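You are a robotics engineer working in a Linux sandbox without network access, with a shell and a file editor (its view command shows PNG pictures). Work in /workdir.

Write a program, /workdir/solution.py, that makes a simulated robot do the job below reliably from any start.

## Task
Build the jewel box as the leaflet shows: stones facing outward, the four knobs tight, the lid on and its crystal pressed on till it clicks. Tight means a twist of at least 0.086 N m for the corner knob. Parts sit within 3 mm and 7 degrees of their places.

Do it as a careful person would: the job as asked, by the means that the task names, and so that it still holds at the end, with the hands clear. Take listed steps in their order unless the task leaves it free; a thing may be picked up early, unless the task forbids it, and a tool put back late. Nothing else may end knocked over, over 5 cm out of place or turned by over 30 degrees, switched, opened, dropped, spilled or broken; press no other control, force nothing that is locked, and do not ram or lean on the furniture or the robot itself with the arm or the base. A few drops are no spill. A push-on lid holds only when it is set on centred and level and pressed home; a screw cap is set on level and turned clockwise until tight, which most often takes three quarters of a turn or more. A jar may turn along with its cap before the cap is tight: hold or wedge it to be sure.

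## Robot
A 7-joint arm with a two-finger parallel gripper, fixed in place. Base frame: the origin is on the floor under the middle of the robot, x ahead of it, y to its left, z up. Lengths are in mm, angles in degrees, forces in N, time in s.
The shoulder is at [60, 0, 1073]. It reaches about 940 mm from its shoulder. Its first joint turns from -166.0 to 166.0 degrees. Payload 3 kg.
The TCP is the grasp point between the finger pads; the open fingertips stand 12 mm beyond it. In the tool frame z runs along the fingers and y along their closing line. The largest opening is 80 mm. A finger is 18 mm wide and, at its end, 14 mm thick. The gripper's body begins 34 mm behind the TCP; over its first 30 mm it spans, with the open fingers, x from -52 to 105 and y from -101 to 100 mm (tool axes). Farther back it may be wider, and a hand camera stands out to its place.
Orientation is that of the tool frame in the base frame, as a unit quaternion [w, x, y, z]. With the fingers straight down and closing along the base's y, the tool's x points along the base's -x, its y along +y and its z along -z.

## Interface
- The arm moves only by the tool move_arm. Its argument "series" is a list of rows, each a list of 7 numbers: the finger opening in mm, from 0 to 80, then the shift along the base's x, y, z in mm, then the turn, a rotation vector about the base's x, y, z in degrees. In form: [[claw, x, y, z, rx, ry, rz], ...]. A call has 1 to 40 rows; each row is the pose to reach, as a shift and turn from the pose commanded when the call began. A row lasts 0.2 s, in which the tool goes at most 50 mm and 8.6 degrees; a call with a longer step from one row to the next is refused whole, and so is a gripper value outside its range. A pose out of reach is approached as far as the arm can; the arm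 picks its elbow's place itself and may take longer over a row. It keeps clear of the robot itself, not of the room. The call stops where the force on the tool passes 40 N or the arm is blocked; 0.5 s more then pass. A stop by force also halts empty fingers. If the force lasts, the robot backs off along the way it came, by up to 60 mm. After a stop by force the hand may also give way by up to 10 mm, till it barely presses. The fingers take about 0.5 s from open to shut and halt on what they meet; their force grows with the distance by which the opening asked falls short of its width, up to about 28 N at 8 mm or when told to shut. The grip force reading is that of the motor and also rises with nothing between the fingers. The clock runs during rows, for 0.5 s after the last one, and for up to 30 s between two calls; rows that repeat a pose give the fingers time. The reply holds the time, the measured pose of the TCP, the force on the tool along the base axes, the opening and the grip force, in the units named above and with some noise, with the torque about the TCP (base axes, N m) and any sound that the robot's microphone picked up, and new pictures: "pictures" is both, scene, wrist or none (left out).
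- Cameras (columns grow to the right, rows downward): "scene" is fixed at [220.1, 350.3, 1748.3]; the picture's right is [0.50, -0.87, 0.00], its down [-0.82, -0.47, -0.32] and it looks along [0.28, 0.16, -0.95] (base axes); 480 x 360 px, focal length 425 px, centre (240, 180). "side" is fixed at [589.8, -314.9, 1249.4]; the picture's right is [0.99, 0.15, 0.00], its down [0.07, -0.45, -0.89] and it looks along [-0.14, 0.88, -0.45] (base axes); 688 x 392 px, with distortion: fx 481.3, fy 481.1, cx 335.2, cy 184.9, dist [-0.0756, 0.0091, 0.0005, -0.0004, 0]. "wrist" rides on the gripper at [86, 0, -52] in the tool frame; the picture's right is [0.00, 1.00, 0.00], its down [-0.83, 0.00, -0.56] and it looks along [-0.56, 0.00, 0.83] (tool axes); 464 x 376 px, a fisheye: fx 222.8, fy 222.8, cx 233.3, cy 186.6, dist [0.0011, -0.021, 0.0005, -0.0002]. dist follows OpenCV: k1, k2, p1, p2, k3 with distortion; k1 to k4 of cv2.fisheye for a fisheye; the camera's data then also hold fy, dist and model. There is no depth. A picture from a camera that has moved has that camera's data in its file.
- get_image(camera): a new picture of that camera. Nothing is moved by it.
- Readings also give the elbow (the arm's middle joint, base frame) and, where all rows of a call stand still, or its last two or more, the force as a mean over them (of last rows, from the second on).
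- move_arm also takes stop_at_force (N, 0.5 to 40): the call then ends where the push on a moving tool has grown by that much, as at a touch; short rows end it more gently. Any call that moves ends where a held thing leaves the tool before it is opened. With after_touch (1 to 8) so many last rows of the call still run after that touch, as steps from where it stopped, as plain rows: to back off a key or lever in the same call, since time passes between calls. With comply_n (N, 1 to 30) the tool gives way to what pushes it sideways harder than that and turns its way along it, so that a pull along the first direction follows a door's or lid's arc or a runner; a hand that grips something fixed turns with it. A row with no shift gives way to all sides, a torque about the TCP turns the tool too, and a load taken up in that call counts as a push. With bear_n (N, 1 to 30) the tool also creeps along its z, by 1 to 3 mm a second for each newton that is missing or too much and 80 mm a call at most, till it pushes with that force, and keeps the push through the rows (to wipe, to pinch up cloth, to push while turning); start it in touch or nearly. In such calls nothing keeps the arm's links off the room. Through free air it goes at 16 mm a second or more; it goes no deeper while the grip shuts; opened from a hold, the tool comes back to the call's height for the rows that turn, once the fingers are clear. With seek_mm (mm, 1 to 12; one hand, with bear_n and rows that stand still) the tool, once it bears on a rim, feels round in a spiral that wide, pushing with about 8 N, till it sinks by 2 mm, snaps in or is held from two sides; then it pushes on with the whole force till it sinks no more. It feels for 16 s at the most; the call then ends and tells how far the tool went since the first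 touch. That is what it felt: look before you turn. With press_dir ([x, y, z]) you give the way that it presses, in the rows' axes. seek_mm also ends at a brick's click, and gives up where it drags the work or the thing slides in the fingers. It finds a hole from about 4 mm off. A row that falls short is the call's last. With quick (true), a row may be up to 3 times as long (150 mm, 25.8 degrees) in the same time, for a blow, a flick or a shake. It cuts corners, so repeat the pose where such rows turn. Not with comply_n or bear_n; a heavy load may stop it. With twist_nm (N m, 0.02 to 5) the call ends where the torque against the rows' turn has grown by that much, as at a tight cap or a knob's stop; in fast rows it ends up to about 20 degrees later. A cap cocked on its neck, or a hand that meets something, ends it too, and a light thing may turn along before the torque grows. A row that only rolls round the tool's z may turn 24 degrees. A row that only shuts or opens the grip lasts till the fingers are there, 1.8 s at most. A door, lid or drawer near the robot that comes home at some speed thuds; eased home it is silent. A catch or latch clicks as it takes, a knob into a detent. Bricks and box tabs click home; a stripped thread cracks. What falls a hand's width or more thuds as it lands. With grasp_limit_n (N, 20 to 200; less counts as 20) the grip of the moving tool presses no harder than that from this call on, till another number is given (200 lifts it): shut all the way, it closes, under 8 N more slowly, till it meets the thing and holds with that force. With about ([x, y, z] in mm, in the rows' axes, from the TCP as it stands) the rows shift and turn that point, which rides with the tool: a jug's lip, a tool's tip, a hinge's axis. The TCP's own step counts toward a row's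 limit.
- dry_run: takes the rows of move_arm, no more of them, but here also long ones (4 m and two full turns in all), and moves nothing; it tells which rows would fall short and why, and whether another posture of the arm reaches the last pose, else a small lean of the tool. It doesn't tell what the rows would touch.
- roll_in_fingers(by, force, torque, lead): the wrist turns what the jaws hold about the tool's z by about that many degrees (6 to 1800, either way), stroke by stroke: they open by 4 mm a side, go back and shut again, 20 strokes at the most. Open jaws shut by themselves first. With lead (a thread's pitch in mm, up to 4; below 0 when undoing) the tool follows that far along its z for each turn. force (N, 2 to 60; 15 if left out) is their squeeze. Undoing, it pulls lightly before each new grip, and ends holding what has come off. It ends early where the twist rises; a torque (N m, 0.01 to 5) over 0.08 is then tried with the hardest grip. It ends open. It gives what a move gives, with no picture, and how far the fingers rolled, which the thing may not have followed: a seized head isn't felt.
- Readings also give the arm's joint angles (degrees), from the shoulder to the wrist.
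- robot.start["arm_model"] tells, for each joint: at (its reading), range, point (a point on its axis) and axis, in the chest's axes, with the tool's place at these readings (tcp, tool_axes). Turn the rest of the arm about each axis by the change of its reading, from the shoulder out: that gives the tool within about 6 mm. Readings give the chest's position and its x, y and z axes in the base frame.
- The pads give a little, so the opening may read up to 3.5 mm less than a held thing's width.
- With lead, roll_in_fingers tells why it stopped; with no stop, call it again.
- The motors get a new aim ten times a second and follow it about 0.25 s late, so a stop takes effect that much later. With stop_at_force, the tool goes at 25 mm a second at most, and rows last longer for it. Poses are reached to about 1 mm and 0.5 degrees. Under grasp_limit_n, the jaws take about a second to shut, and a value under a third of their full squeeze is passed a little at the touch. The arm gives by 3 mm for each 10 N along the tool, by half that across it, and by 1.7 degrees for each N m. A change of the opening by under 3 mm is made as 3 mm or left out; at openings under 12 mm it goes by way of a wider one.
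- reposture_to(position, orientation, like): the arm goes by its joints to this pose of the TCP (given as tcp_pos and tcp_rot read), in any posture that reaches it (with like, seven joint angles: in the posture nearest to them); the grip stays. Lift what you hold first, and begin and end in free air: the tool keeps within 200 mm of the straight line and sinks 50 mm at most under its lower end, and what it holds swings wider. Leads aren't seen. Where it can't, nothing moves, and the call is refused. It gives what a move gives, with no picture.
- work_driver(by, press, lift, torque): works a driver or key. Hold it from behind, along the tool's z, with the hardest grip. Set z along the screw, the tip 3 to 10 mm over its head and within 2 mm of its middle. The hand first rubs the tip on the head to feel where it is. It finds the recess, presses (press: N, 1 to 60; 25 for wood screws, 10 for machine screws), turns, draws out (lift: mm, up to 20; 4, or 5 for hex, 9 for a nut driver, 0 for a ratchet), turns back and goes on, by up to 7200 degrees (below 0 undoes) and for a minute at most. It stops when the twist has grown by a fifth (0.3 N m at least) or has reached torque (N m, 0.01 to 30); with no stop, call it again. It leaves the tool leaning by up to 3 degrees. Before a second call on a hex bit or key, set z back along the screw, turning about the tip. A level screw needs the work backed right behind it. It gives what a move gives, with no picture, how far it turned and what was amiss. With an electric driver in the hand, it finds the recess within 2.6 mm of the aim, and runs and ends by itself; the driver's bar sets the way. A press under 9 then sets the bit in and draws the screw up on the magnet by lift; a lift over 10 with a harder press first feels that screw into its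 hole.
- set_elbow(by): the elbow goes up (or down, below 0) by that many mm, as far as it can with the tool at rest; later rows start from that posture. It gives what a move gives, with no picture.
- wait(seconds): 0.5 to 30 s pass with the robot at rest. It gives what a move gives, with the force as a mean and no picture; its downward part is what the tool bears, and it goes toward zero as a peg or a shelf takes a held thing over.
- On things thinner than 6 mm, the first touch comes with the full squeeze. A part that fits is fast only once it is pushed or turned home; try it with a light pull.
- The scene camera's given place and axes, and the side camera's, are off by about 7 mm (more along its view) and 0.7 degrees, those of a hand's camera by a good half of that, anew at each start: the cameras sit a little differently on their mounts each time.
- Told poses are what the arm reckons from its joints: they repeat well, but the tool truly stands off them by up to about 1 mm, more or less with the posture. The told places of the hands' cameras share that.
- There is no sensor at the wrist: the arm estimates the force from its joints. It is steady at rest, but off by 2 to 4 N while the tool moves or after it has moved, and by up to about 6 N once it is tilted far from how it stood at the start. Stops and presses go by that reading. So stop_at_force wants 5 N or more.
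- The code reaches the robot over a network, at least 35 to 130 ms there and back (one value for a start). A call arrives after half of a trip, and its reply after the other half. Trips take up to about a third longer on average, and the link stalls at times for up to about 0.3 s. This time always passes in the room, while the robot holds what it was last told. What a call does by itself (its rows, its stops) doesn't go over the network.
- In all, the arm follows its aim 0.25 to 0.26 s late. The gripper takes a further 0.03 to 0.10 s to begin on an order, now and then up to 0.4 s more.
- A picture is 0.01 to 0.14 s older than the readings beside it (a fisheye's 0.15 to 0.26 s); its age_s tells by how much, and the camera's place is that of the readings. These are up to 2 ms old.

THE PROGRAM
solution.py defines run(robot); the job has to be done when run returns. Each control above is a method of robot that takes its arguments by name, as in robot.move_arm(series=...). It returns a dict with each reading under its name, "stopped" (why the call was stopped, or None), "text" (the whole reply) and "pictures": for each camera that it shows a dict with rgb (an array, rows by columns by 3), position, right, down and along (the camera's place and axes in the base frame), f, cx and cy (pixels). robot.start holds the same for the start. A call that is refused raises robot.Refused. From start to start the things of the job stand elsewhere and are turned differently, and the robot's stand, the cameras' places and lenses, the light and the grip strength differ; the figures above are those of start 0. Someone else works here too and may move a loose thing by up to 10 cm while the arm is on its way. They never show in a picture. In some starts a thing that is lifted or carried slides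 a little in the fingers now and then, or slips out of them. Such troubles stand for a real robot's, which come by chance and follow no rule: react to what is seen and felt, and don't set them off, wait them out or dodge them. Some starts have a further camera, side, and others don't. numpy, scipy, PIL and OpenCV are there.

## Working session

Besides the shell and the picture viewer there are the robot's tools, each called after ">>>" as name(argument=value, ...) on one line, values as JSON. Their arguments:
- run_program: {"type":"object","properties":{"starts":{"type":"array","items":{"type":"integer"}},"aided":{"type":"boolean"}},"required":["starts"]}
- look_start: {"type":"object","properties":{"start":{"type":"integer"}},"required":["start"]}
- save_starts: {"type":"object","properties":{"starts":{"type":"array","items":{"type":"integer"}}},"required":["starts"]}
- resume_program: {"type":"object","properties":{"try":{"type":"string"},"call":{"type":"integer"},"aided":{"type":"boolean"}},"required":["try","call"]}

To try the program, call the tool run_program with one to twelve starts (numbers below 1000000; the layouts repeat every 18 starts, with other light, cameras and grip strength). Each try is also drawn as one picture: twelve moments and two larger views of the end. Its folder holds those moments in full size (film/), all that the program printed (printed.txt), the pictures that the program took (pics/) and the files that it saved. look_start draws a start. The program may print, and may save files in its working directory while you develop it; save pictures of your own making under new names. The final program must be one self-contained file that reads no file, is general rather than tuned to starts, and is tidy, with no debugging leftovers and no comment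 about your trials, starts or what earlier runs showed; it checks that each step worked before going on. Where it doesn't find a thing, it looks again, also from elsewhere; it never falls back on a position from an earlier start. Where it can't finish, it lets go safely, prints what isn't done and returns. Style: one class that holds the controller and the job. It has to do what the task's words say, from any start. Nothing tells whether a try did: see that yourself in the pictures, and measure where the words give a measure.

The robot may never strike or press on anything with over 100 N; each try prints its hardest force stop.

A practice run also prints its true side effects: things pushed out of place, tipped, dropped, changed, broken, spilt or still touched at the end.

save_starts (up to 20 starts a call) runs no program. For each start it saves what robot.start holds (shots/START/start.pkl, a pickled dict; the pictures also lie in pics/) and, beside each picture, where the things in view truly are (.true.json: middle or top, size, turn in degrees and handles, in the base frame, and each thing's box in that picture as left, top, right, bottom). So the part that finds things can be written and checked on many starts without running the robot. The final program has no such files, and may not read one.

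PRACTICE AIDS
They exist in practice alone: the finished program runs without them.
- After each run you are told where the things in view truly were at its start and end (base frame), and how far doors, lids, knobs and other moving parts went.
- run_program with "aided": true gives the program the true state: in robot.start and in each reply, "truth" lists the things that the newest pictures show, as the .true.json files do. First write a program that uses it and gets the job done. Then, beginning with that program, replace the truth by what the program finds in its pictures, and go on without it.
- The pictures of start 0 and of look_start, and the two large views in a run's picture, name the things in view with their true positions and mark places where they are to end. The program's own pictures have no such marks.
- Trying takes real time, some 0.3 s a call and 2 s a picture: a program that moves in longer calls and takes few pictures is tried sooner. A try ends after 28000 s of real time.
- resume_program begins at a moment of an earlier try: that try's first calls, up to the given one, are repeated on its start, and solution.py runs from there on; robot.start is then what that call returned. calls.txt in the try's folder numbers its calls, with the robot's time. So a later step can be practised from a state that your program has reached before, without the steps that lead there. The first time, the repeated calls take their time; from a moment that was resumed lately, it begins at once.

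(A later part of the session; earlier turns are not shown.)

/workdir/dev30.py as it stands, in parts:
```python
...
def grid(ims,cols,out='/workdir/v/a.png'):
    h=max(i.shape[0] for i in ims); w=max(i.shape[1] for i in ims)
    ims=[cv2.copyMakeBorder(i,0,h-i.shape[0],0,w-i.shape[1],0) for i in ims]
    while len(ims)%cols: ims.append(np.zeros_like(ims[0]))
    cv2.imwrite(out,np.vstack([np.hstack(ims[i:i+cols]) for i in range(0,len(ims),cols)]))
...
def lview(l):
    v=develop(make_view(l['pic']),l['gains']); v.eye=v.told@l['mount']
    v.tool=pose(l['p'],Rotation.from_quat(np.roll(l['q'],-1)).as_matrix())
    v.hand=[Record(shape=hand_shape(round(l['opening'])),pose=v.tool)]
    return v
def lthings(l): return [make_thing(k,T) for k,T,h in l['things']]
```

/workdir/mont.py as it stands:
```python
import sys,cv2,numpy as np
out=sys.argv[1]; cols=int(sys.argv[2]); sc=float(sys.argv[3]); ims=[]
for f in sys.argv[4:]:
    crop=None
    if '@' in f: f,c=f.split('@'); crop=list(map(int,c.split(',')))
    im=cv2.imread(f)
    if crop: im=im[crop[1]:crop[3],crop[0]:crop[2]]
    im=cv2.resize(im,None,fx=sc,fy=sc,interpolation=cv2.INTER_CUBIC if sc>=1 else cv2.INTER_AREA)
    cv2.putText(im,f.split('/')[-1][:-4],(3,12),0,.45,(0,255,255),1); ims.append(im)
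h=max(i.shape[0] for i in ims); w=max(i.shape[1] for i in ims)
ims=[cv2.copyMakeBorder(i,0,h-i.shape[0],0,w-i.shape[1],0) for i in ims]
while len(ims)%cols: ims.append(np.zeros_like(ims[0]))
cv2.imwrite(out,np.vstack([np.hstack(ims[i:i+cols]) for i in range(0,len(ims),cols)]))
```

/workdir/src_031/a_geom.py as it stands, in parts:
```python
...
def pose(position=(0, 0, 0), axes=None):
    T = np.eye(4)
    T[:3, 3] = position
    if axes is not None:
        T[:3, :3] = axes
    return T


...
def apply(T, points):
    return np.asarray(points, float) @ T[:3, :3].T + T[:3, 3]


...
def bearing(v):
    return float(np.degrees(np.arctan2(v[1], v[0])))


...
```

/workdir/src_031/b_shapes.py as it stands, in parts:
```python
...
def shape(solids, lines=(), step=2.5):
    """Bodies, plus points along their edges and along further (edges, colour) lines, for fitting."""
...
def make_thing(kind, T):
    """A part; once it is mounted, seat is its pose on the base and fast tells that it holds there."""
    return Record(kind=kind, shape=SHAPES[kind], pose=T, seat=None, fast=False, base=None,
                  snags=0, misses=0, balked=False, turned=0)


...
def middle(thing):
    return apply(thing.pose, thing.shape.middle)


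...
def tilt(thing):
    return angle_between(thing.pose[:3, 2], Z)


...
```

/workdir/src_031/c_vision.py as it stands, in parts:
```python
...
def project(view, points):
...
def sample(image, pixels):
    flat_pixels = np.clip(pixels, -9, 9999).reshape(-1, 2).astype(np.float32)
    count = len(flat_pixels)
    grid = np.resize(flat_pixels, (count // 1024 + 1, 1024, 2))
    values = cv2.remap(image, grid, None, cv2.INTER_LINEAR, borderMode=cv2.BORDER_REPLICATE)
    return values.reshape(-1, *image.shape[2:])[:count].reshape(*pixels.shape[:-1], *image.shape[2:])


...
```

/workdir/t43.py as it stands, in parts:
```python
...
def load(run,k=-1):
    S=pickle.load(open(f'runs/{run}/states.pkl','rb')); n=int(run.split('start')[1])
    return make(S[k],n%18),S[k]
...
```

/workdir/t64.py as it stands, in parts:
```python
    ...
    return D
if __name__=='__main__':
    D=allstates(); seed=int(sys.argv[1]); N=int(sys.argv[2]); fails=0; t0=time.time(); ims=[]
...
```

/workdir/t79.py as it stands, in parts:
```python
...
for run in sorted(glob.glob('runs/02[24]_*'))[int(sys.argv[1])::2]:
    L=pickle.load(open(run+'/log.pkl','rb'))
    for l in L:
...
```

View /workdir/v/a.png

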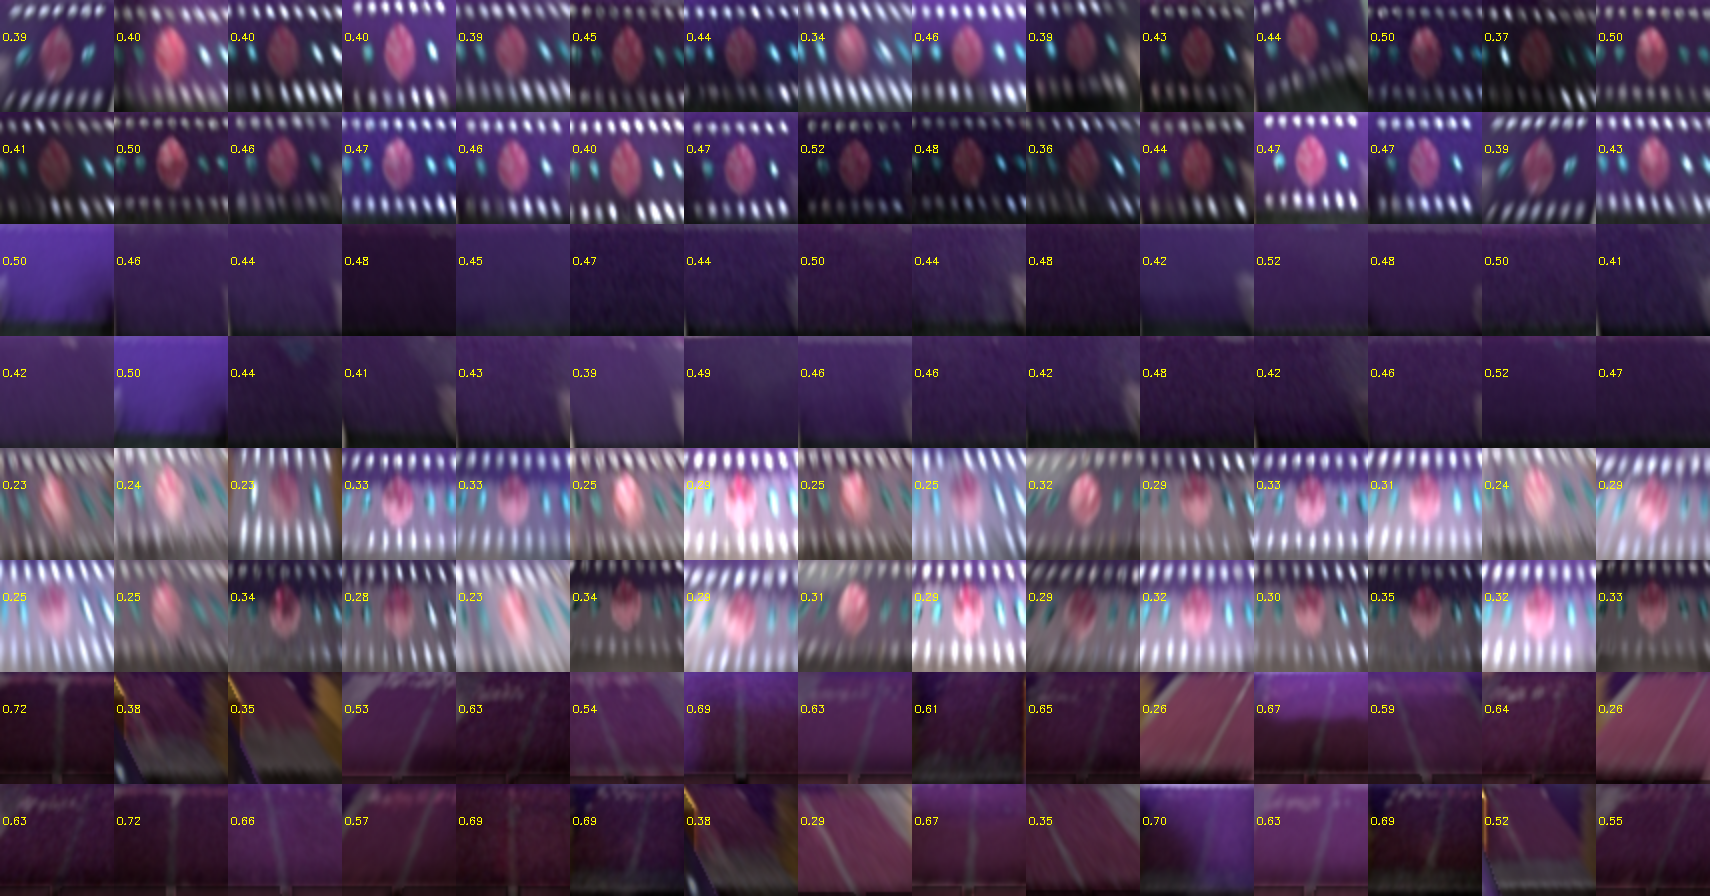

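```bash
cd /workdir && P=runs/033_start14405/pics; python mont.py v/a.png 4 1.8 $P/259_wrist.png@110,80,360,300 $P/291_wrist.png@110,80,360,300 $P/236_wrist.png@110,130,360,350 $P/295_wrist.png@110,130,360,350 $P/303_wrist.png@110,60,360,280 $P/306_wrist.png@110,60,360,280 $P/271_wrist.png@110,130,360,350 $P/285_wrist.png@110,60,360,280; grep -h -A12 '"short panel"' shots/14405/pics/000_scene.true.json | head -30; ls runs/033_start14405/ runs/033_start14405/film
```

```text
{"time_s": 0.0, "things": [{"name": "marble base", "centre": [335.0, 464.0, 791.0], "size": [142.0, 112.0, 86.0], "yaw": -48.0, "tilt": 0, "foot_top_z": [748.0, 834.0], "box": [190, 121, 266, 194]}, {"name": "corner post", "centre": [340.0, 90.0, 750.0], "size": [20.0, 20.0, 56.0], "yaw": -61.0, "tilt": 90, "foot_top_z": [740.0, 760.0], "box": [378, 195, 397, 223]}, {"name": "corner post", "centre": [284.0, 279.0, 776.0], "size": [20.0, 20.0, 56.0], "yaw": 28.0, "tilt": 0, "foot_top_z": [748.0, 804.0], "box": [294, 193, 308, 211]}, {"name": "corner post", "centre": [180.0, 321.0, 776.0], "size": [20.0, 20.0, 56.0], "yaw": -15.0, "tilt": 0, "foot_top_z": [748.0, 804.0], "box": [261, 231, 275, 250]}, {"name": "corner post", "centre": [358.0, 198.0, 776.0], "size": [20.0, 20.0, 56.0], "yaw": -85.0, "tilt": 0, "foot_top_z": [748.0, 804.0], "box": [337, 173, 353, 193]}, {"name": "long panel", "centre": [99.0, 472.0, 776.0], "size": [99.0, 4.0, 55.0], "yaw": -48.0, "tilt": 0, "foot_top_z": [748.0, 803.0], "box": [163, 241, 210, 266]}, {"name": "short panel", "centre": [74.0, 632.0, 776.0], "size": [69.0, 4.0, 55.0], "yaw": -48.0, "tilt": 0, "foot_top_z": [748.0, 803.0], "box": [92, 231, 130, 251]}, {"name": "long panel", "centre": [165.0, 532.0, 776.0], "size": [99.0, 4.0, 55.0], "yaw": -48.0, "tilt": 0, "foot_top_z":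 [748.0, 803.0], "box": [148, 203, 194, 229]}, {"name": "short panel", "centre": [141.0, 693.0, 776.0], "size": [69.0, 4.0, 55.0], "yaw": -48.0, "tilt": 0, "foot_top_z": [748.0, 803.0], "box": [80, 194, 117, 214]}, {"name": "long divider", "centre": [232.0, 593.0, 770.0], "size": [105.0, 3.0, 44.0], "yaw": -48.0, "tilt": 0, "foot_top_z": [748.0, 792.0], "box": [134, 169, 181, 194]}, {"name": "short divider", "centre": [8.0, 571.0, 770.0], "size": [75.0, 3.0, 44.0], "yaw": -48.0, "tilt": 0, "foot_top_z": [748.0, 792.0], "box": [106, 271, 145, 291]}, {"name": "jewel box lid", "centre": [225.0, 363.0, 762.0], "size": [100.0, 70.0, 28.0], "yaw": -48.0, "tilt": 0, "foot_top_z": [748.0, 776.0], "box": [229, 197, 281, 240]}, {"name": "top frame", "centre": [529.0, 251.0, 763.0], "size": [132.0, 102.0, 6.0], "yaw": -48.0, "tilt": 0, "foot_top_z": [760.0, 766.0], "box": [304, 89, 373, 143]}, {"name": "corner knob", "centre": [479.0, 179.0, 758.0], "size": [19.0, 19.0, 20.0], "yaw": -89.0, "tilt": 0, "foot_top_z": [748.0, 768.0], "box": [359, 139, 367, 148]}, {"name": "corner knob", "centre": [432.0, 484.0, 750.0], "size": [19.0, 19.0, 20.0], "yaw": 115.0, "tilt": 0, "foot_top_z": [740.0, 760.0], "box": [229, 121, 237, 130]}, {"name": "corner knob", "centre": [366.0, 128.0, 758.0], "size": [19.0, 19.0, 20.0], "yaw": -132.0, "tilt": 0, "foot_top_z": [748.0, 768.0], "box": [370, 188, 379, 197]}]}
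runs/033_start14405/:
calls.txt
film
film.png
pics
printed.txt
solution.py

runs/033_start14405/film:
00_0s.png
01_46s.png
02_123s.png
03_198s.png
04_281s.png
05_394s.png
06_545s.png
07_749s.png
08_1031s.png
09_1336s.png
10_1691s.png
11_1893s.png
```

View /workdir/v/a.png

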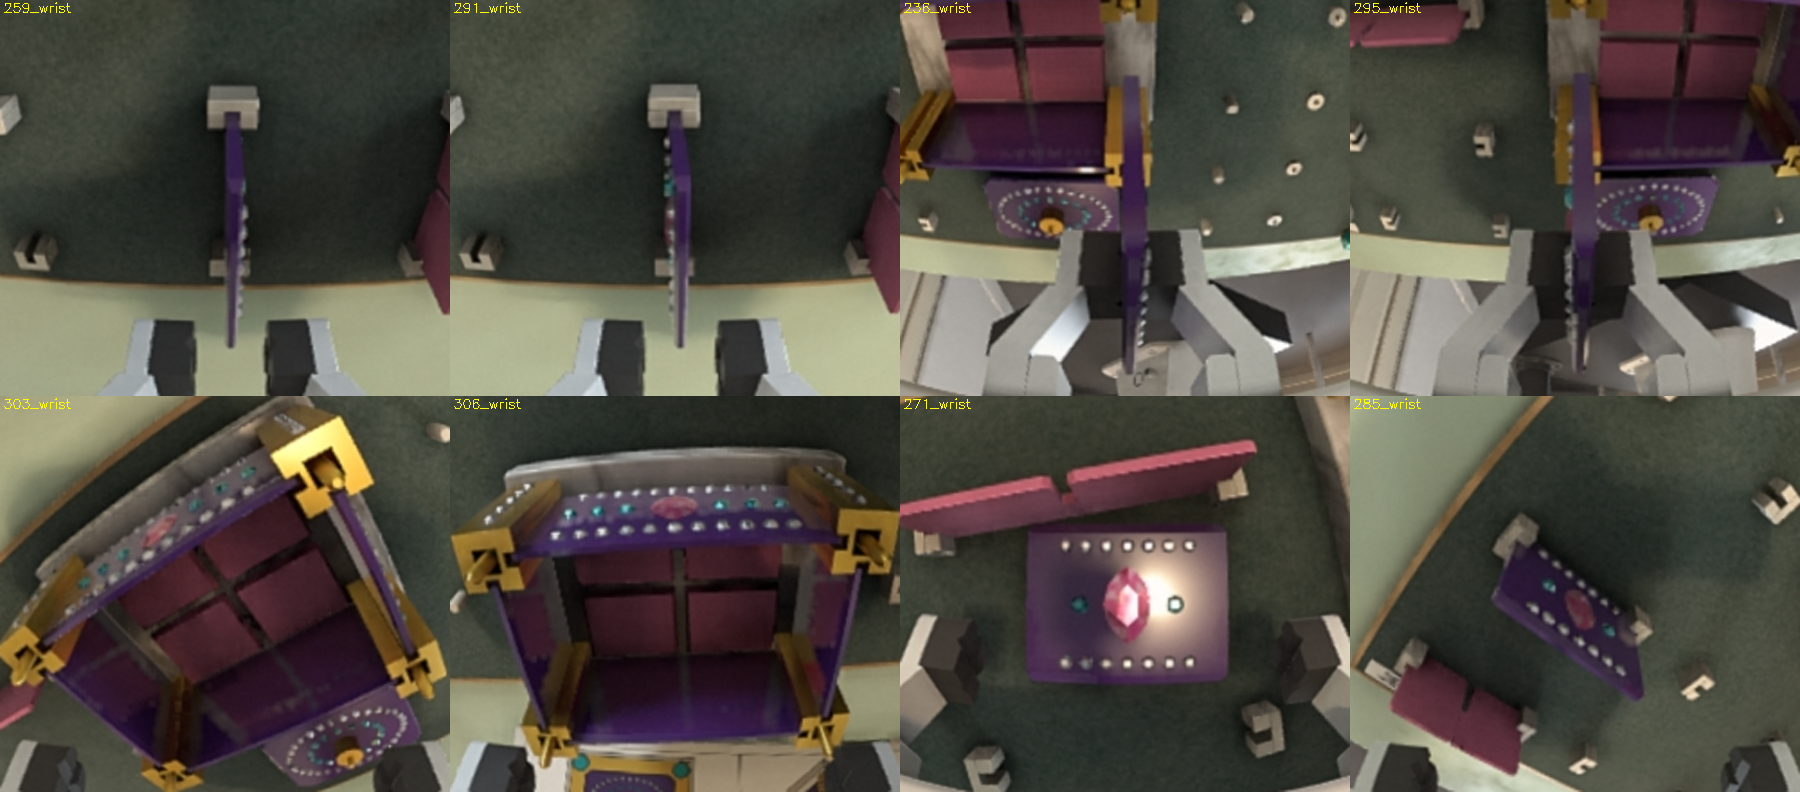

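```bash
cd /workdir; cat > t80.py <<'E'
from t54 import *
import itertools as it
out=[]
runs=sorted(glob.glob('runs/018_*')+glob.glob('runs/02[89]_*'))[int(sys.argv[1])::2]
for run in runs:
    if not os.path.exists(run+'/log.pkl'): continue
    L=pickle.load(open(run+'/log.pkl','rb'))
    for i in range(len(L)-3):
        a=L[i:i+3]; n=L[i+3]
        if 'panel' not in n['name'] or any(l['opening']<70 or np.linalg.norm(np.subtract(l['p'],a[0]['p'])[:2])>30 for l in a): continue
        if np.linalg.norm(np.subtract(n['p'],a[0]['p']))<3 and n['opening']>79: continue
        if 'seats' not in n: continue
        th=lthings(n)
        for t in th:
            if 'panel' in t.kind and 45<tilt(t)<135 and np.linalg.norm((middle(t)-a[0]['p'])[:2])<40:
                tr=[u for u in (a[-1].get('truth') or []) if u['name']==t.kind and np.linalg.norm(middle(t)-u['centre'])<12]
                out.append(dict(run=run[5:],time=int(a[0]['time']),views=[{k:l[k] for k in ('pic','gains','mount','p','q','opening')} for l in a],kind=t.kind,pose=t.pose,known=[(o.kind,o.pose) for o in th if o is not t],truth=tr,mat=n['mat']))
    del L
pickle.dump(out,open(f'v/lying{sys.argv[1]}.pkl','wb')); print(len(out),sum(bool(o['truth']) for o in out))
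E
python t80.py 1 & python t80.py 0; wait; cat > t81.py <<'E'
from t54 import *
D=pickle.load(open('v/lying0.pkl','rb'))+pickle.load(open('v/lying1.pkl','rb'))
def case(d):
    V=[lview(l) for l in d['views']]; return make_thing(d['kind'],d['pose']),Record(views=V,known=[make_thing(*k) for k in d['known']])
if __name__=='__main__':
    ims=[]; seen=set()
    for n,d in enumerate(D):
        key=(d['run'],tuple((d['pose'][:3,3]/10).round()))
        if key in seen or abs(d['pose'][2,1])<.7: continue
        seen.add(key); p,sc=case(d); L=p.shape.size[0]; side=np.sign(p.pose[2,1]); tiles=[]
        print(n,d['run'],d['time'],d['kind'],[(u['yaw'],u['tilt']) for u in d['truth']],round(bearing(p.pose[:3,0])),side)
        for v in sc.views:
            c=[]
            for z in (55,0):
                row=[]
                for x in (-L/2,L/2):
                    xs=x+np.arange(-6,6,.3); zs=z+np.arange(6,-6,-.3); P=np.stack([np.tile(xs,(len(zs),1)),np.full((len(zs),len(xs)),2*side),np.tile(zs[:,None],(1,len(xs)))],-1)
                    row.append(sample(v.rgb,project(v,apply(p.pose,P))))
                c.append(np.hstack(row))
            tiles.append(np.pad(np.vstack(c),((1,1),(1,1),(0,0))))
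        im=(np.clip(np.hstack(tiles)*1.6,0,1)*255).astype(np.uint8)[:,:,::-1].copy(); cv2.putText(im,str(n),(30,45),0,.4,(0,255,255)); ims.append(np.pad(im,((3,3),(4,4),(0,0)),constant_values=255))
    grid(ims,6)
E
python t81.py
```

```text
14 0
38 0
0 029_start10800 381 long panel [] -25 1.0
1 029_start10800 469 long panel [] -23 1.0
2 029_start10800 595 short panel [] -44 1.0
3 029_start10800 654 short panel [] -47 1.0
4 029_start10800 752 short panel [] -126 1.0
5 029_start10800 782 short panel [] -157 1.0
7 029_start10800 894 short panel [] -50 1.0
18 029_start10807 1563 short panel [] 135 1.0
20 029_start10807 1660 short panel [] 139 1.0
24 029_start10815 420 long panel [] -54 1.0
25 029_start10815 454 long panel [] -46 1.0
27 029_start10815 756 short panel [] 132 1.0
28 029_start10815 854 short panel [] -48 1.0
30 029_start10815 932 short panel [] 135 1.0
32 029_start10815 1012 short panel [] 43 1.0
33 029_start10815 1042 short panel [] 46 1.0
35 029_start10815 1075 short panel [] 93 1.0
36 029_start10815 1123 short panel [] -58 1.0
38 029_start10802 386 long panel [] -24 1.0
39 029_start10802 717 short panel [] -28 1.0
42 029_start10809 412 long panel [] 136 1.0
44 029_start10813 644 short panel [] -104 1.0
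46 029_start10816 310 long panel [] 143 1.0
```

View /workdir/v/a.png

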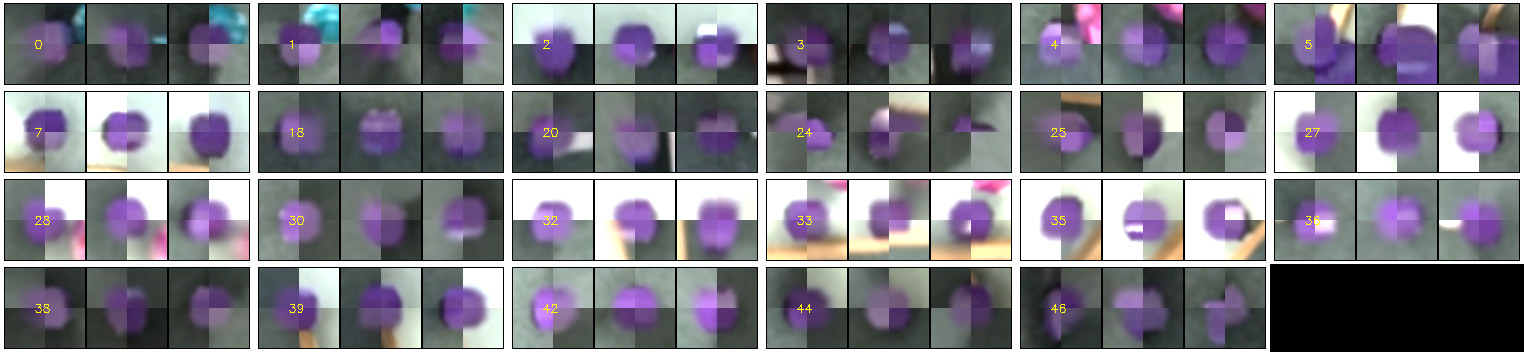

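```bash
cd /workdir && cat > t82.py <<'E'
from t81 import *
seen=set(); ims=[]
for n,d in enumerate(D):
    key=(d['run'],tuple((d['pose'][:3,3]/10).round()))
    if key in seen or abs(d['pose'][2,1])<.7: continue
    seen.add(key); p,sc=case(d); L=p.shape.size[0]; side=np.sign(p.pose[2,1])
    xs=np.arange(-L/2-5,L/2+5,.25); zs=np.arange(60,-5,-.25); P=np.stack([np.tile(xs,(len(zs),1)),np.full((len(zs),len(xs)),2*side),np.tile(zs[:,None],(1,len(xs)))],-1)
    im=np.mean([sample(v.rgb,project(v,apply(p.pose,P))) for v in sc.views],axis=0)
    g=im[:,(np.abs(xs)<26)&(np.abs(xs)>10),1].mean(1); pk=[]
    for lo,hi in ((2,14),(20,35),(41,53)):
        m=(zs>lo)&(zs<hi); w=np.maximum(g[m]-np.median(g[m]),0)**2; pk.append(float(round((w@zs[m])/w.sum(),1)))
    print(n,d['kind'],pk,round((pk[0]+pk[2])/2,2))
    im=(np.clip(im*1.5,0,1)*255).astype(np.uint8)[:,:,::-1].copy(); im=cv2.resize(im,None,fx=.7,fy=.7,interpolation=cv2.INTER_AREA); cv2.putText(im,str(n),(3,12),0,.5,(0,255,255)); ims.append(im)
grid(ims,6)
E
python t82.py; P=runs/033_start14405/pics; python mont.py v/b.png 7 4.3 $P/259_wrist.png@210,130,270,290 $P/291_wrist.png@210,130,270,290 $P/232_wrist.png@210,130,270,290 $P/236_wrist.png@210,160,270,350 $P/295_wrist.png@210,160,270,350  $P/271_wrist.png@170,180,230,310 $P/271_wrist.png@250,180,310,310; python mont.py v/c.png 1 1 v/a.png v/b.png
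```

```text
0 long panel [3.5, 22.5, 51.5] 27.5
1 long panel [8.6, 33.9, 47.6] 28.1
2 short panel [2.9, 31.0, 52.4] 27.65
3 short panel [3.2, 25.9, 43.0] 23.1
4 short panel [4.8, 33.0, 44.5] 24.65
5 short panel [12.6, 27.0, 42.6] 27.6
7 short panel [12.4, 22.9, 42.6] 27.5
18 short panel [7.5, 27.5, 47.9] 27.7
20 short panel [7.2, 27.8, 47.3] 27.25
24 long panel [12.7, 32.7, 46.3] 29.5
25 long panel [3.0, 33.4, 52.3] 27.65
27 short panel [7.2, 27.1, 47.6] 27.4
28 short panel [3.6, 22.2, 52.5] 28.05
30 short panel [6.5, 27.8, 47.5] 27.0
32 short panel [3.1, 32.8, 47.1] 25.1
33 short panel [6.8, 21.8, 51.0] 28.9
35 short panel [3.6, 32.9, 49.5] 26.55
36 short panel [12.4, 23.5, 42.4] 27.4
38 long panel [3.3, 22.3, 52.0] 27.65
39 short panel [13.0, 28.1, 42.6] 27.8
42 long panel [7.4, 28.3, 48.0] 27.7
44 short panel [12.4, 28.4, 44.8] 28.6
46 long panel [6.2, 27.3, 47.8] 27.0
```

View /workdir/v/c.png

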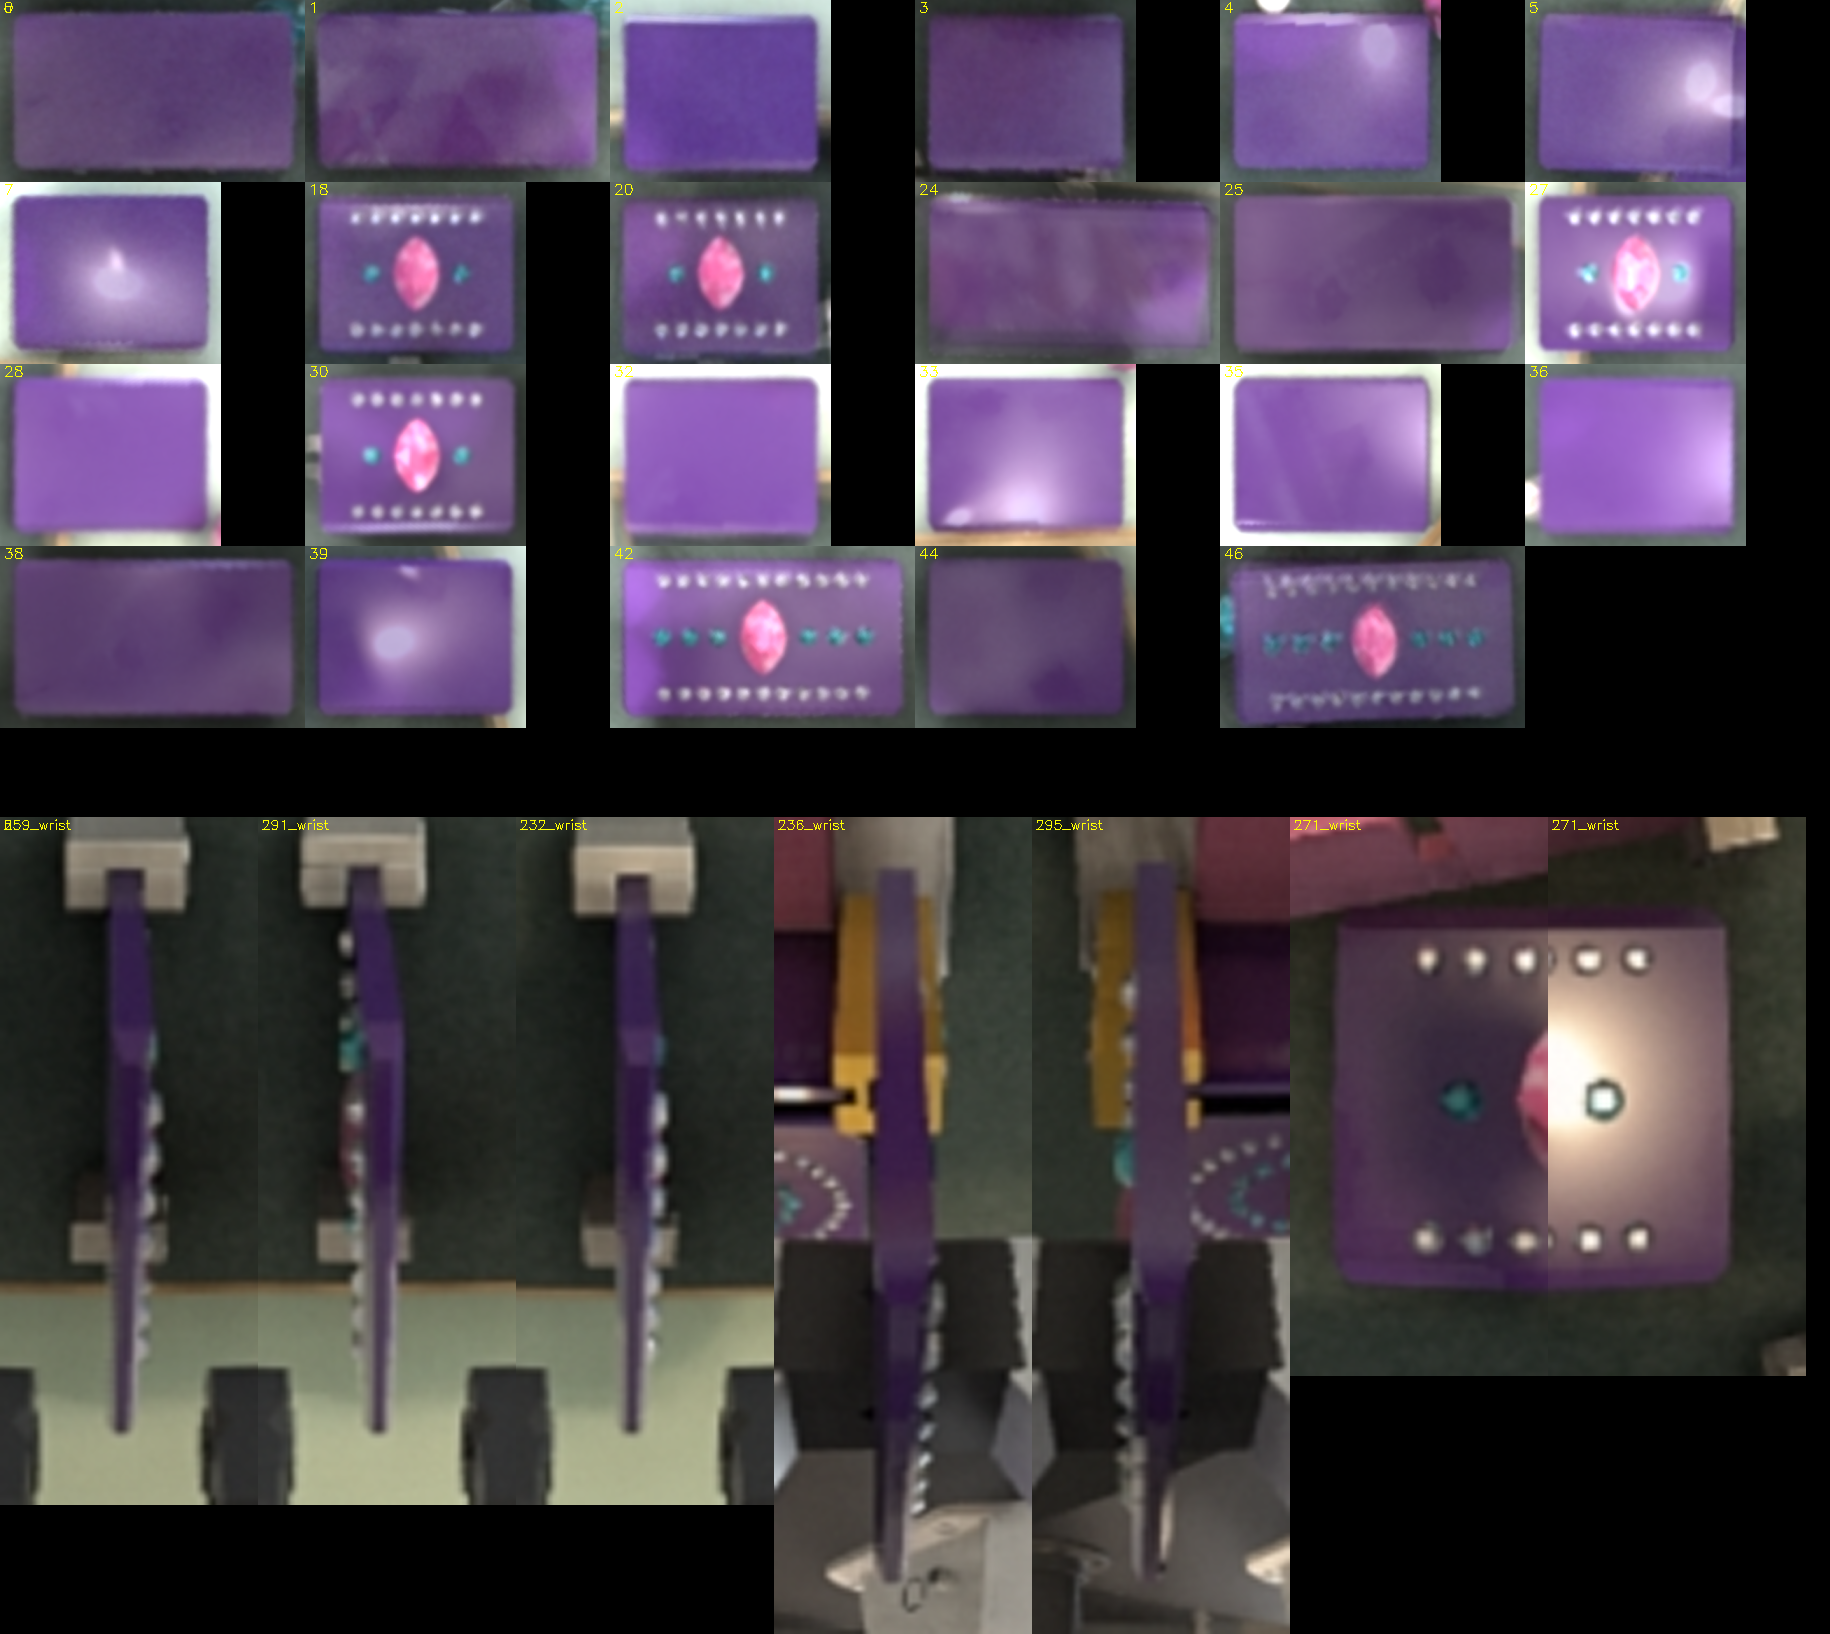

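```bash
cd /workdir && grep -n "def mend_posture" -A45 src/f_builder.py && grep -n "mend_posture\|reposture_to\|^import\|^from" src/*.py && cat fin.py && cat t76.py && cat t77.py
```

```text
116:    def mend_posture(self):
117-        """Brings an elbow that has drifted aside back up, with the hand raised as far as its swing asks."""
118-        world, boxes = make_world(self.mat, self.others()), self.hand(self.opening)
119-        for _ in range(5):
120-            now, joints = np.array(self.reply["joint angles"]), joints_for(self.arm, self.aim, 0)
121-            if joints is None or abs(now[2] - joints[2]) < min(12 + abs(now[1]), 30):
122-                return
123-            swing = [forward(self.arm, now + share * (joints - now))[0] for share in np.linspace(0, 1, 12)]
124-            if min(clearance(world, U, boxes) for U in swing) > 25:
125-                self.note("elbow", now, joints, max(distance(U, self.aim) for U in swing))
126-                quaternion = np.roll(Rotation.from_matrix(self.aim[:3, :3]).as_quat(), 1)
127-                self.take_reply(self.robot.reposture_to(position=self.aim[:3, 3].tolist(), orientation=quaternion.tolist(),
128-                                                        like=joints.tolist()), resync=True)
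129-                self.note("elbow'", self.reply["joint angles"], self.reply["tcp_pos"], self.reply["stopped"])
130-                return
131-            self.rise(35)
132-
133-    def travel(self, T, opening=None, **options):
134-        """Goes from free air to free air, as directly as the things in between allow."""
135-        self.failed.append(T)
136-        joints = joints_for(self.arm, T)
137-        if joints is None:
138-            raise Setback("the place is out of reach")
139-        self.mend_posture()
140-        roll, path = winding(joints) - winding(self.reply["joint angles"]), []
141-        for start, end, leg_roll in self.route(T, roll, self.hand(max(self.opening, opening or 0))):
142-            if np.abs(difference(start, end)).max() > 0.01 or abs(leg_roll) > 180:
143-                path += glide(start, end, leg_roll, 25 if end[2, 3] < start[2, 3] - 20 else 45) + [end]
144-        self.go(path[:-1] or [T], opening, **options)
145-        self.failed.pop()
146-
147-    def hover(self, T, height, opening=None, **options):
148-        """Travels to that height over the pose, or higher where the way down gets narrow before it."""
149-        world, boxes = make_world(self.mat, self.others()), self.hand(self.opening if opening is None else opening)
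150-        narrow = [rise + 10 for rise in np.arange(height, 110, 10) if clearance(world, raised(T, rise), boxes, 8) < 6]
151-        self.travel(raised(T, max([height, *narrow])), opening, **options)
152-
153-    # ------------------------------------------------------------ looking
154-
155-    def view(self):
156-        """The wrist picture of the last reply."""
157-        view = develop(make_view(self.reply["pictures"]["wrist"]), self.gains)
158-        view.eye = view.told @ self.mount
159-        view.hand = [Record(shape=hand_shape(round(self.reply["opening"])), pose=self.tool)]
160-        if self.held:
161-            view.hand.append(make_thing(self.held.kind, self.held.pose))
src/a_geom.py:6:import contextlib
src/a_geom.py:7:import functools
src/a_geom.py:8:import itertools
src/a_geom.py:9:from types import SimpleNamespace as Record
src/a_geom.py:11:import cv2
src/a_geom.py:12:import numpy as np
src/a_geom.py:13:from scipy import ndimage
src/a_geom.py:14:from scipy.spatial import ConvexHull, cKDTree
src/a_geom.py:15:from scipy.spatial.transform import Rotation
src/f_builder.py:116:    def mend_posture(self):
src/f_builder.py:127:                self.take_reply(self.robot.reposture_to(position=self.aim[:3, 3].tolist(), orientation=quaternion.tolist(),
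src/f_builder.py:139:        self.mend_posture()
import glob,re
s=''.join(open(f).read() for f in sorted(glob.glob('/workdir/src/*.py')))
s=s.replace('''    def note(self, *words):
        pass

''','')
s=''.join(l for l in s.splitlines(True) if not l.strip().startswith('self.note('))
s=s.rstrip()+'\n\n\ndef run(robot):\n    Builder(robot).build()\n'
assert 'note' not in s.replace('notes',''), [l for l in s.splitlines() if 'note' in l]
open('/workdir/solution.py','w').write(s)
from dev import *
E={
12601:"426 350 -43|495 341 137;439 281 47;414 418 -133;358 358 -42|455 380 136;399 320 -43|387 388 -133;467 312 47|426 350 -43|427 350 -133|427 350 137|426 350 -43|358 358;495 341;439 281",
12603:"496 455 -46|505 387 44;564 444 134;428 467 -46;486 524 -136|525 484 134;467 427 -46|458 496 -135;534 415 44|496 455 -46|496 455 -136|496 456 134|496 455 -46|427 467;505 386;564 443",
12605:"331 461 -48|338 392 44;399 447 132;324 530 -138;263 475 -48|362 489 132;301 434 -48|294 503 -138;368 420 42|331 461 -48|331 461 -138|332 462 -48|331 461 -48|338 392;324 530;399 447",
12608:"339 448 -43|270 456 -43;326 516 -133;352 379 47;407 439 137|367 477 137;311 418 -43|298 486 -133;380 408 47|339 448 -43|339 448 -133|339 447 137|338 447 -44|408 439;270 456;351 379",
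12610:"468 482 -129|471 551 -129;401 464 -39;464 413 50;535 499 141|436 508 -129;499 457 51|433 439 -39;503 525 141|468 482 -129|468 482 -39|469 483 51|468 483 -129|472 551;464 413;535 500",
12612:"533 508 -125|599 530 144;467 486 -33;532 578 -125;534 439 55|500 532 -126;566 485 55|502 463 -35;566 553 145|533 508 -125|534 508 -36|534 509 55|533 509 -125|532 577;467 486;599 530",
12614:"338 573 142|408 571 142;358 506 52;269 575 -37;319 640 -128|364 605 142;314 541 -38|295 607 -127;383 539 52|339 573 -38|339 574 -128|339 574 -38|338 574 -38|408 571;358 506;269 575",
12616:"401 461 -36|422 395 52;332 461 -36;470 461 144;380 527 -126|425 494 144;377 429 -36|357 494 -126;446 428 54|401 461 -36|401 461 -126|401 462 144|401 461 -36|470 461;332 461;422 394",
12604:"290 461 41|359 466 131;305 528 -139;275 393 41;221 455 -49|263 491 -139;316 429 41|248 425 -49;332 496 131|290 461 -139|290 461 -49|290 461 41|290 460 -139|305 528;359 466;274 393",
12606:"397 572 -51|464 554 129;400 503 39;393 642 -142;330 590 -50|366 546 -51;429 598 129|432 529 39;362 616 -141|397 572 -51|397 572 -141|397 573 -51|397 572 -51|464 554;393 641;330 590"}
K=['post','long panel','short panel','long divider','short divider','lid','frame','knob']
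for n,s in E.items():
    g=[[list(map(float,p.split())) for p in x.split(';')] for x in s.split('|')]; B=flat(*g[0][0][:2],0,g[0][0][2]); dm=da=0
    for kind,ps in zip(K,g[1:]):
        for p in ps:
            T=min((B@seat for k,seat in STEPS if k==kind),key=lambda T:np.linalg.norm(T[:2,3]-p[:2])); dm=max(dm,np.linalg.norm(T[:2,3]-p[:2]))
            if len(p)>2: da=max(da,abs(wrap(p[2]-bearing(T[:3,0]),360 if kind=='post' or 'panel' in kind else 180)))
    print(n,'worst offset %.1f mm, worst turn %.0f deg'%(dm,da))
from t54 import *
END={12601:(426,350,-43),12603:(496,455,-46),12605:(331,461,-48),12608:(339,448,-43),12610:(468,482,-129),12612:(533,508,-125),12614:(338,573,142),12616:(401,461,-36),12604:(290,461,41),12606:(397,572,-51)}
ims=[]
for n,(x,y,yaw) in END.items():
    d=f'runs/032_start{n}/pics'; ids=sorted(int(f.split('/')[-1][:3]) for f in glob.glob(d+'/*_wrist.png'))
    def view(k,gains=np.ones(3),mount=np.eye(4)):
        p=json.load(open(f'{d}/{k:03d}_wrist.json')); p['rgb']=cv2.imread(f'{d}/{k:03d}_wrist.png')[:,:,::-1]
        v=develop(make_view(p),gains); v.eye=v.told@mount; return v
    L=n%18; gains=felt_gains([view(k) for k in ids[1:7]],make_thing('mat',true_mat(L)))
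    b=[t for t in truth0(L) if t['name']=='marble base'][0]; base=make_thing('base',flat(*b['centre'][:2],748,b['yaw']))
    mount=fit_mount(np.eye(4),[base],[view(k,gains) for k in ids[7:13]],[])
    V=[view(k,gains,mount) for k in ids[-2:]]; B=flat(x,y,base.pose[2,3],yaw); th=[make_thing('base',B)]+[make_thing(k,B@s) for k,s in STEPS]
    out=[]
    for t in th:
        if t.kind in GEMS:
            f=scored(t.kind,t.pose,make_scene(V,[o for o in th if o is not t]),(3,3,5,1,1,2),(6,4,3,2,2)); e=difference(f.pose,t.pose)
            out.append('%s xy%.1f z%+.1f (%.2f)'%(t.kind[0],np.linalg.norm(e[:2]),e[2],f.score))
    print(n,*out,sep='  ')
    for v in V:
        c=project(v,apply(B,(0,0,65))); im=cv2.getRectSubPix(rgb8(v,1.2),(300,240),tuple(map(float,c))); cv2.putText(im,str(n),(3,14),0,.5,(0,255,255)); ims.append(im)
grid(ims,5)
```

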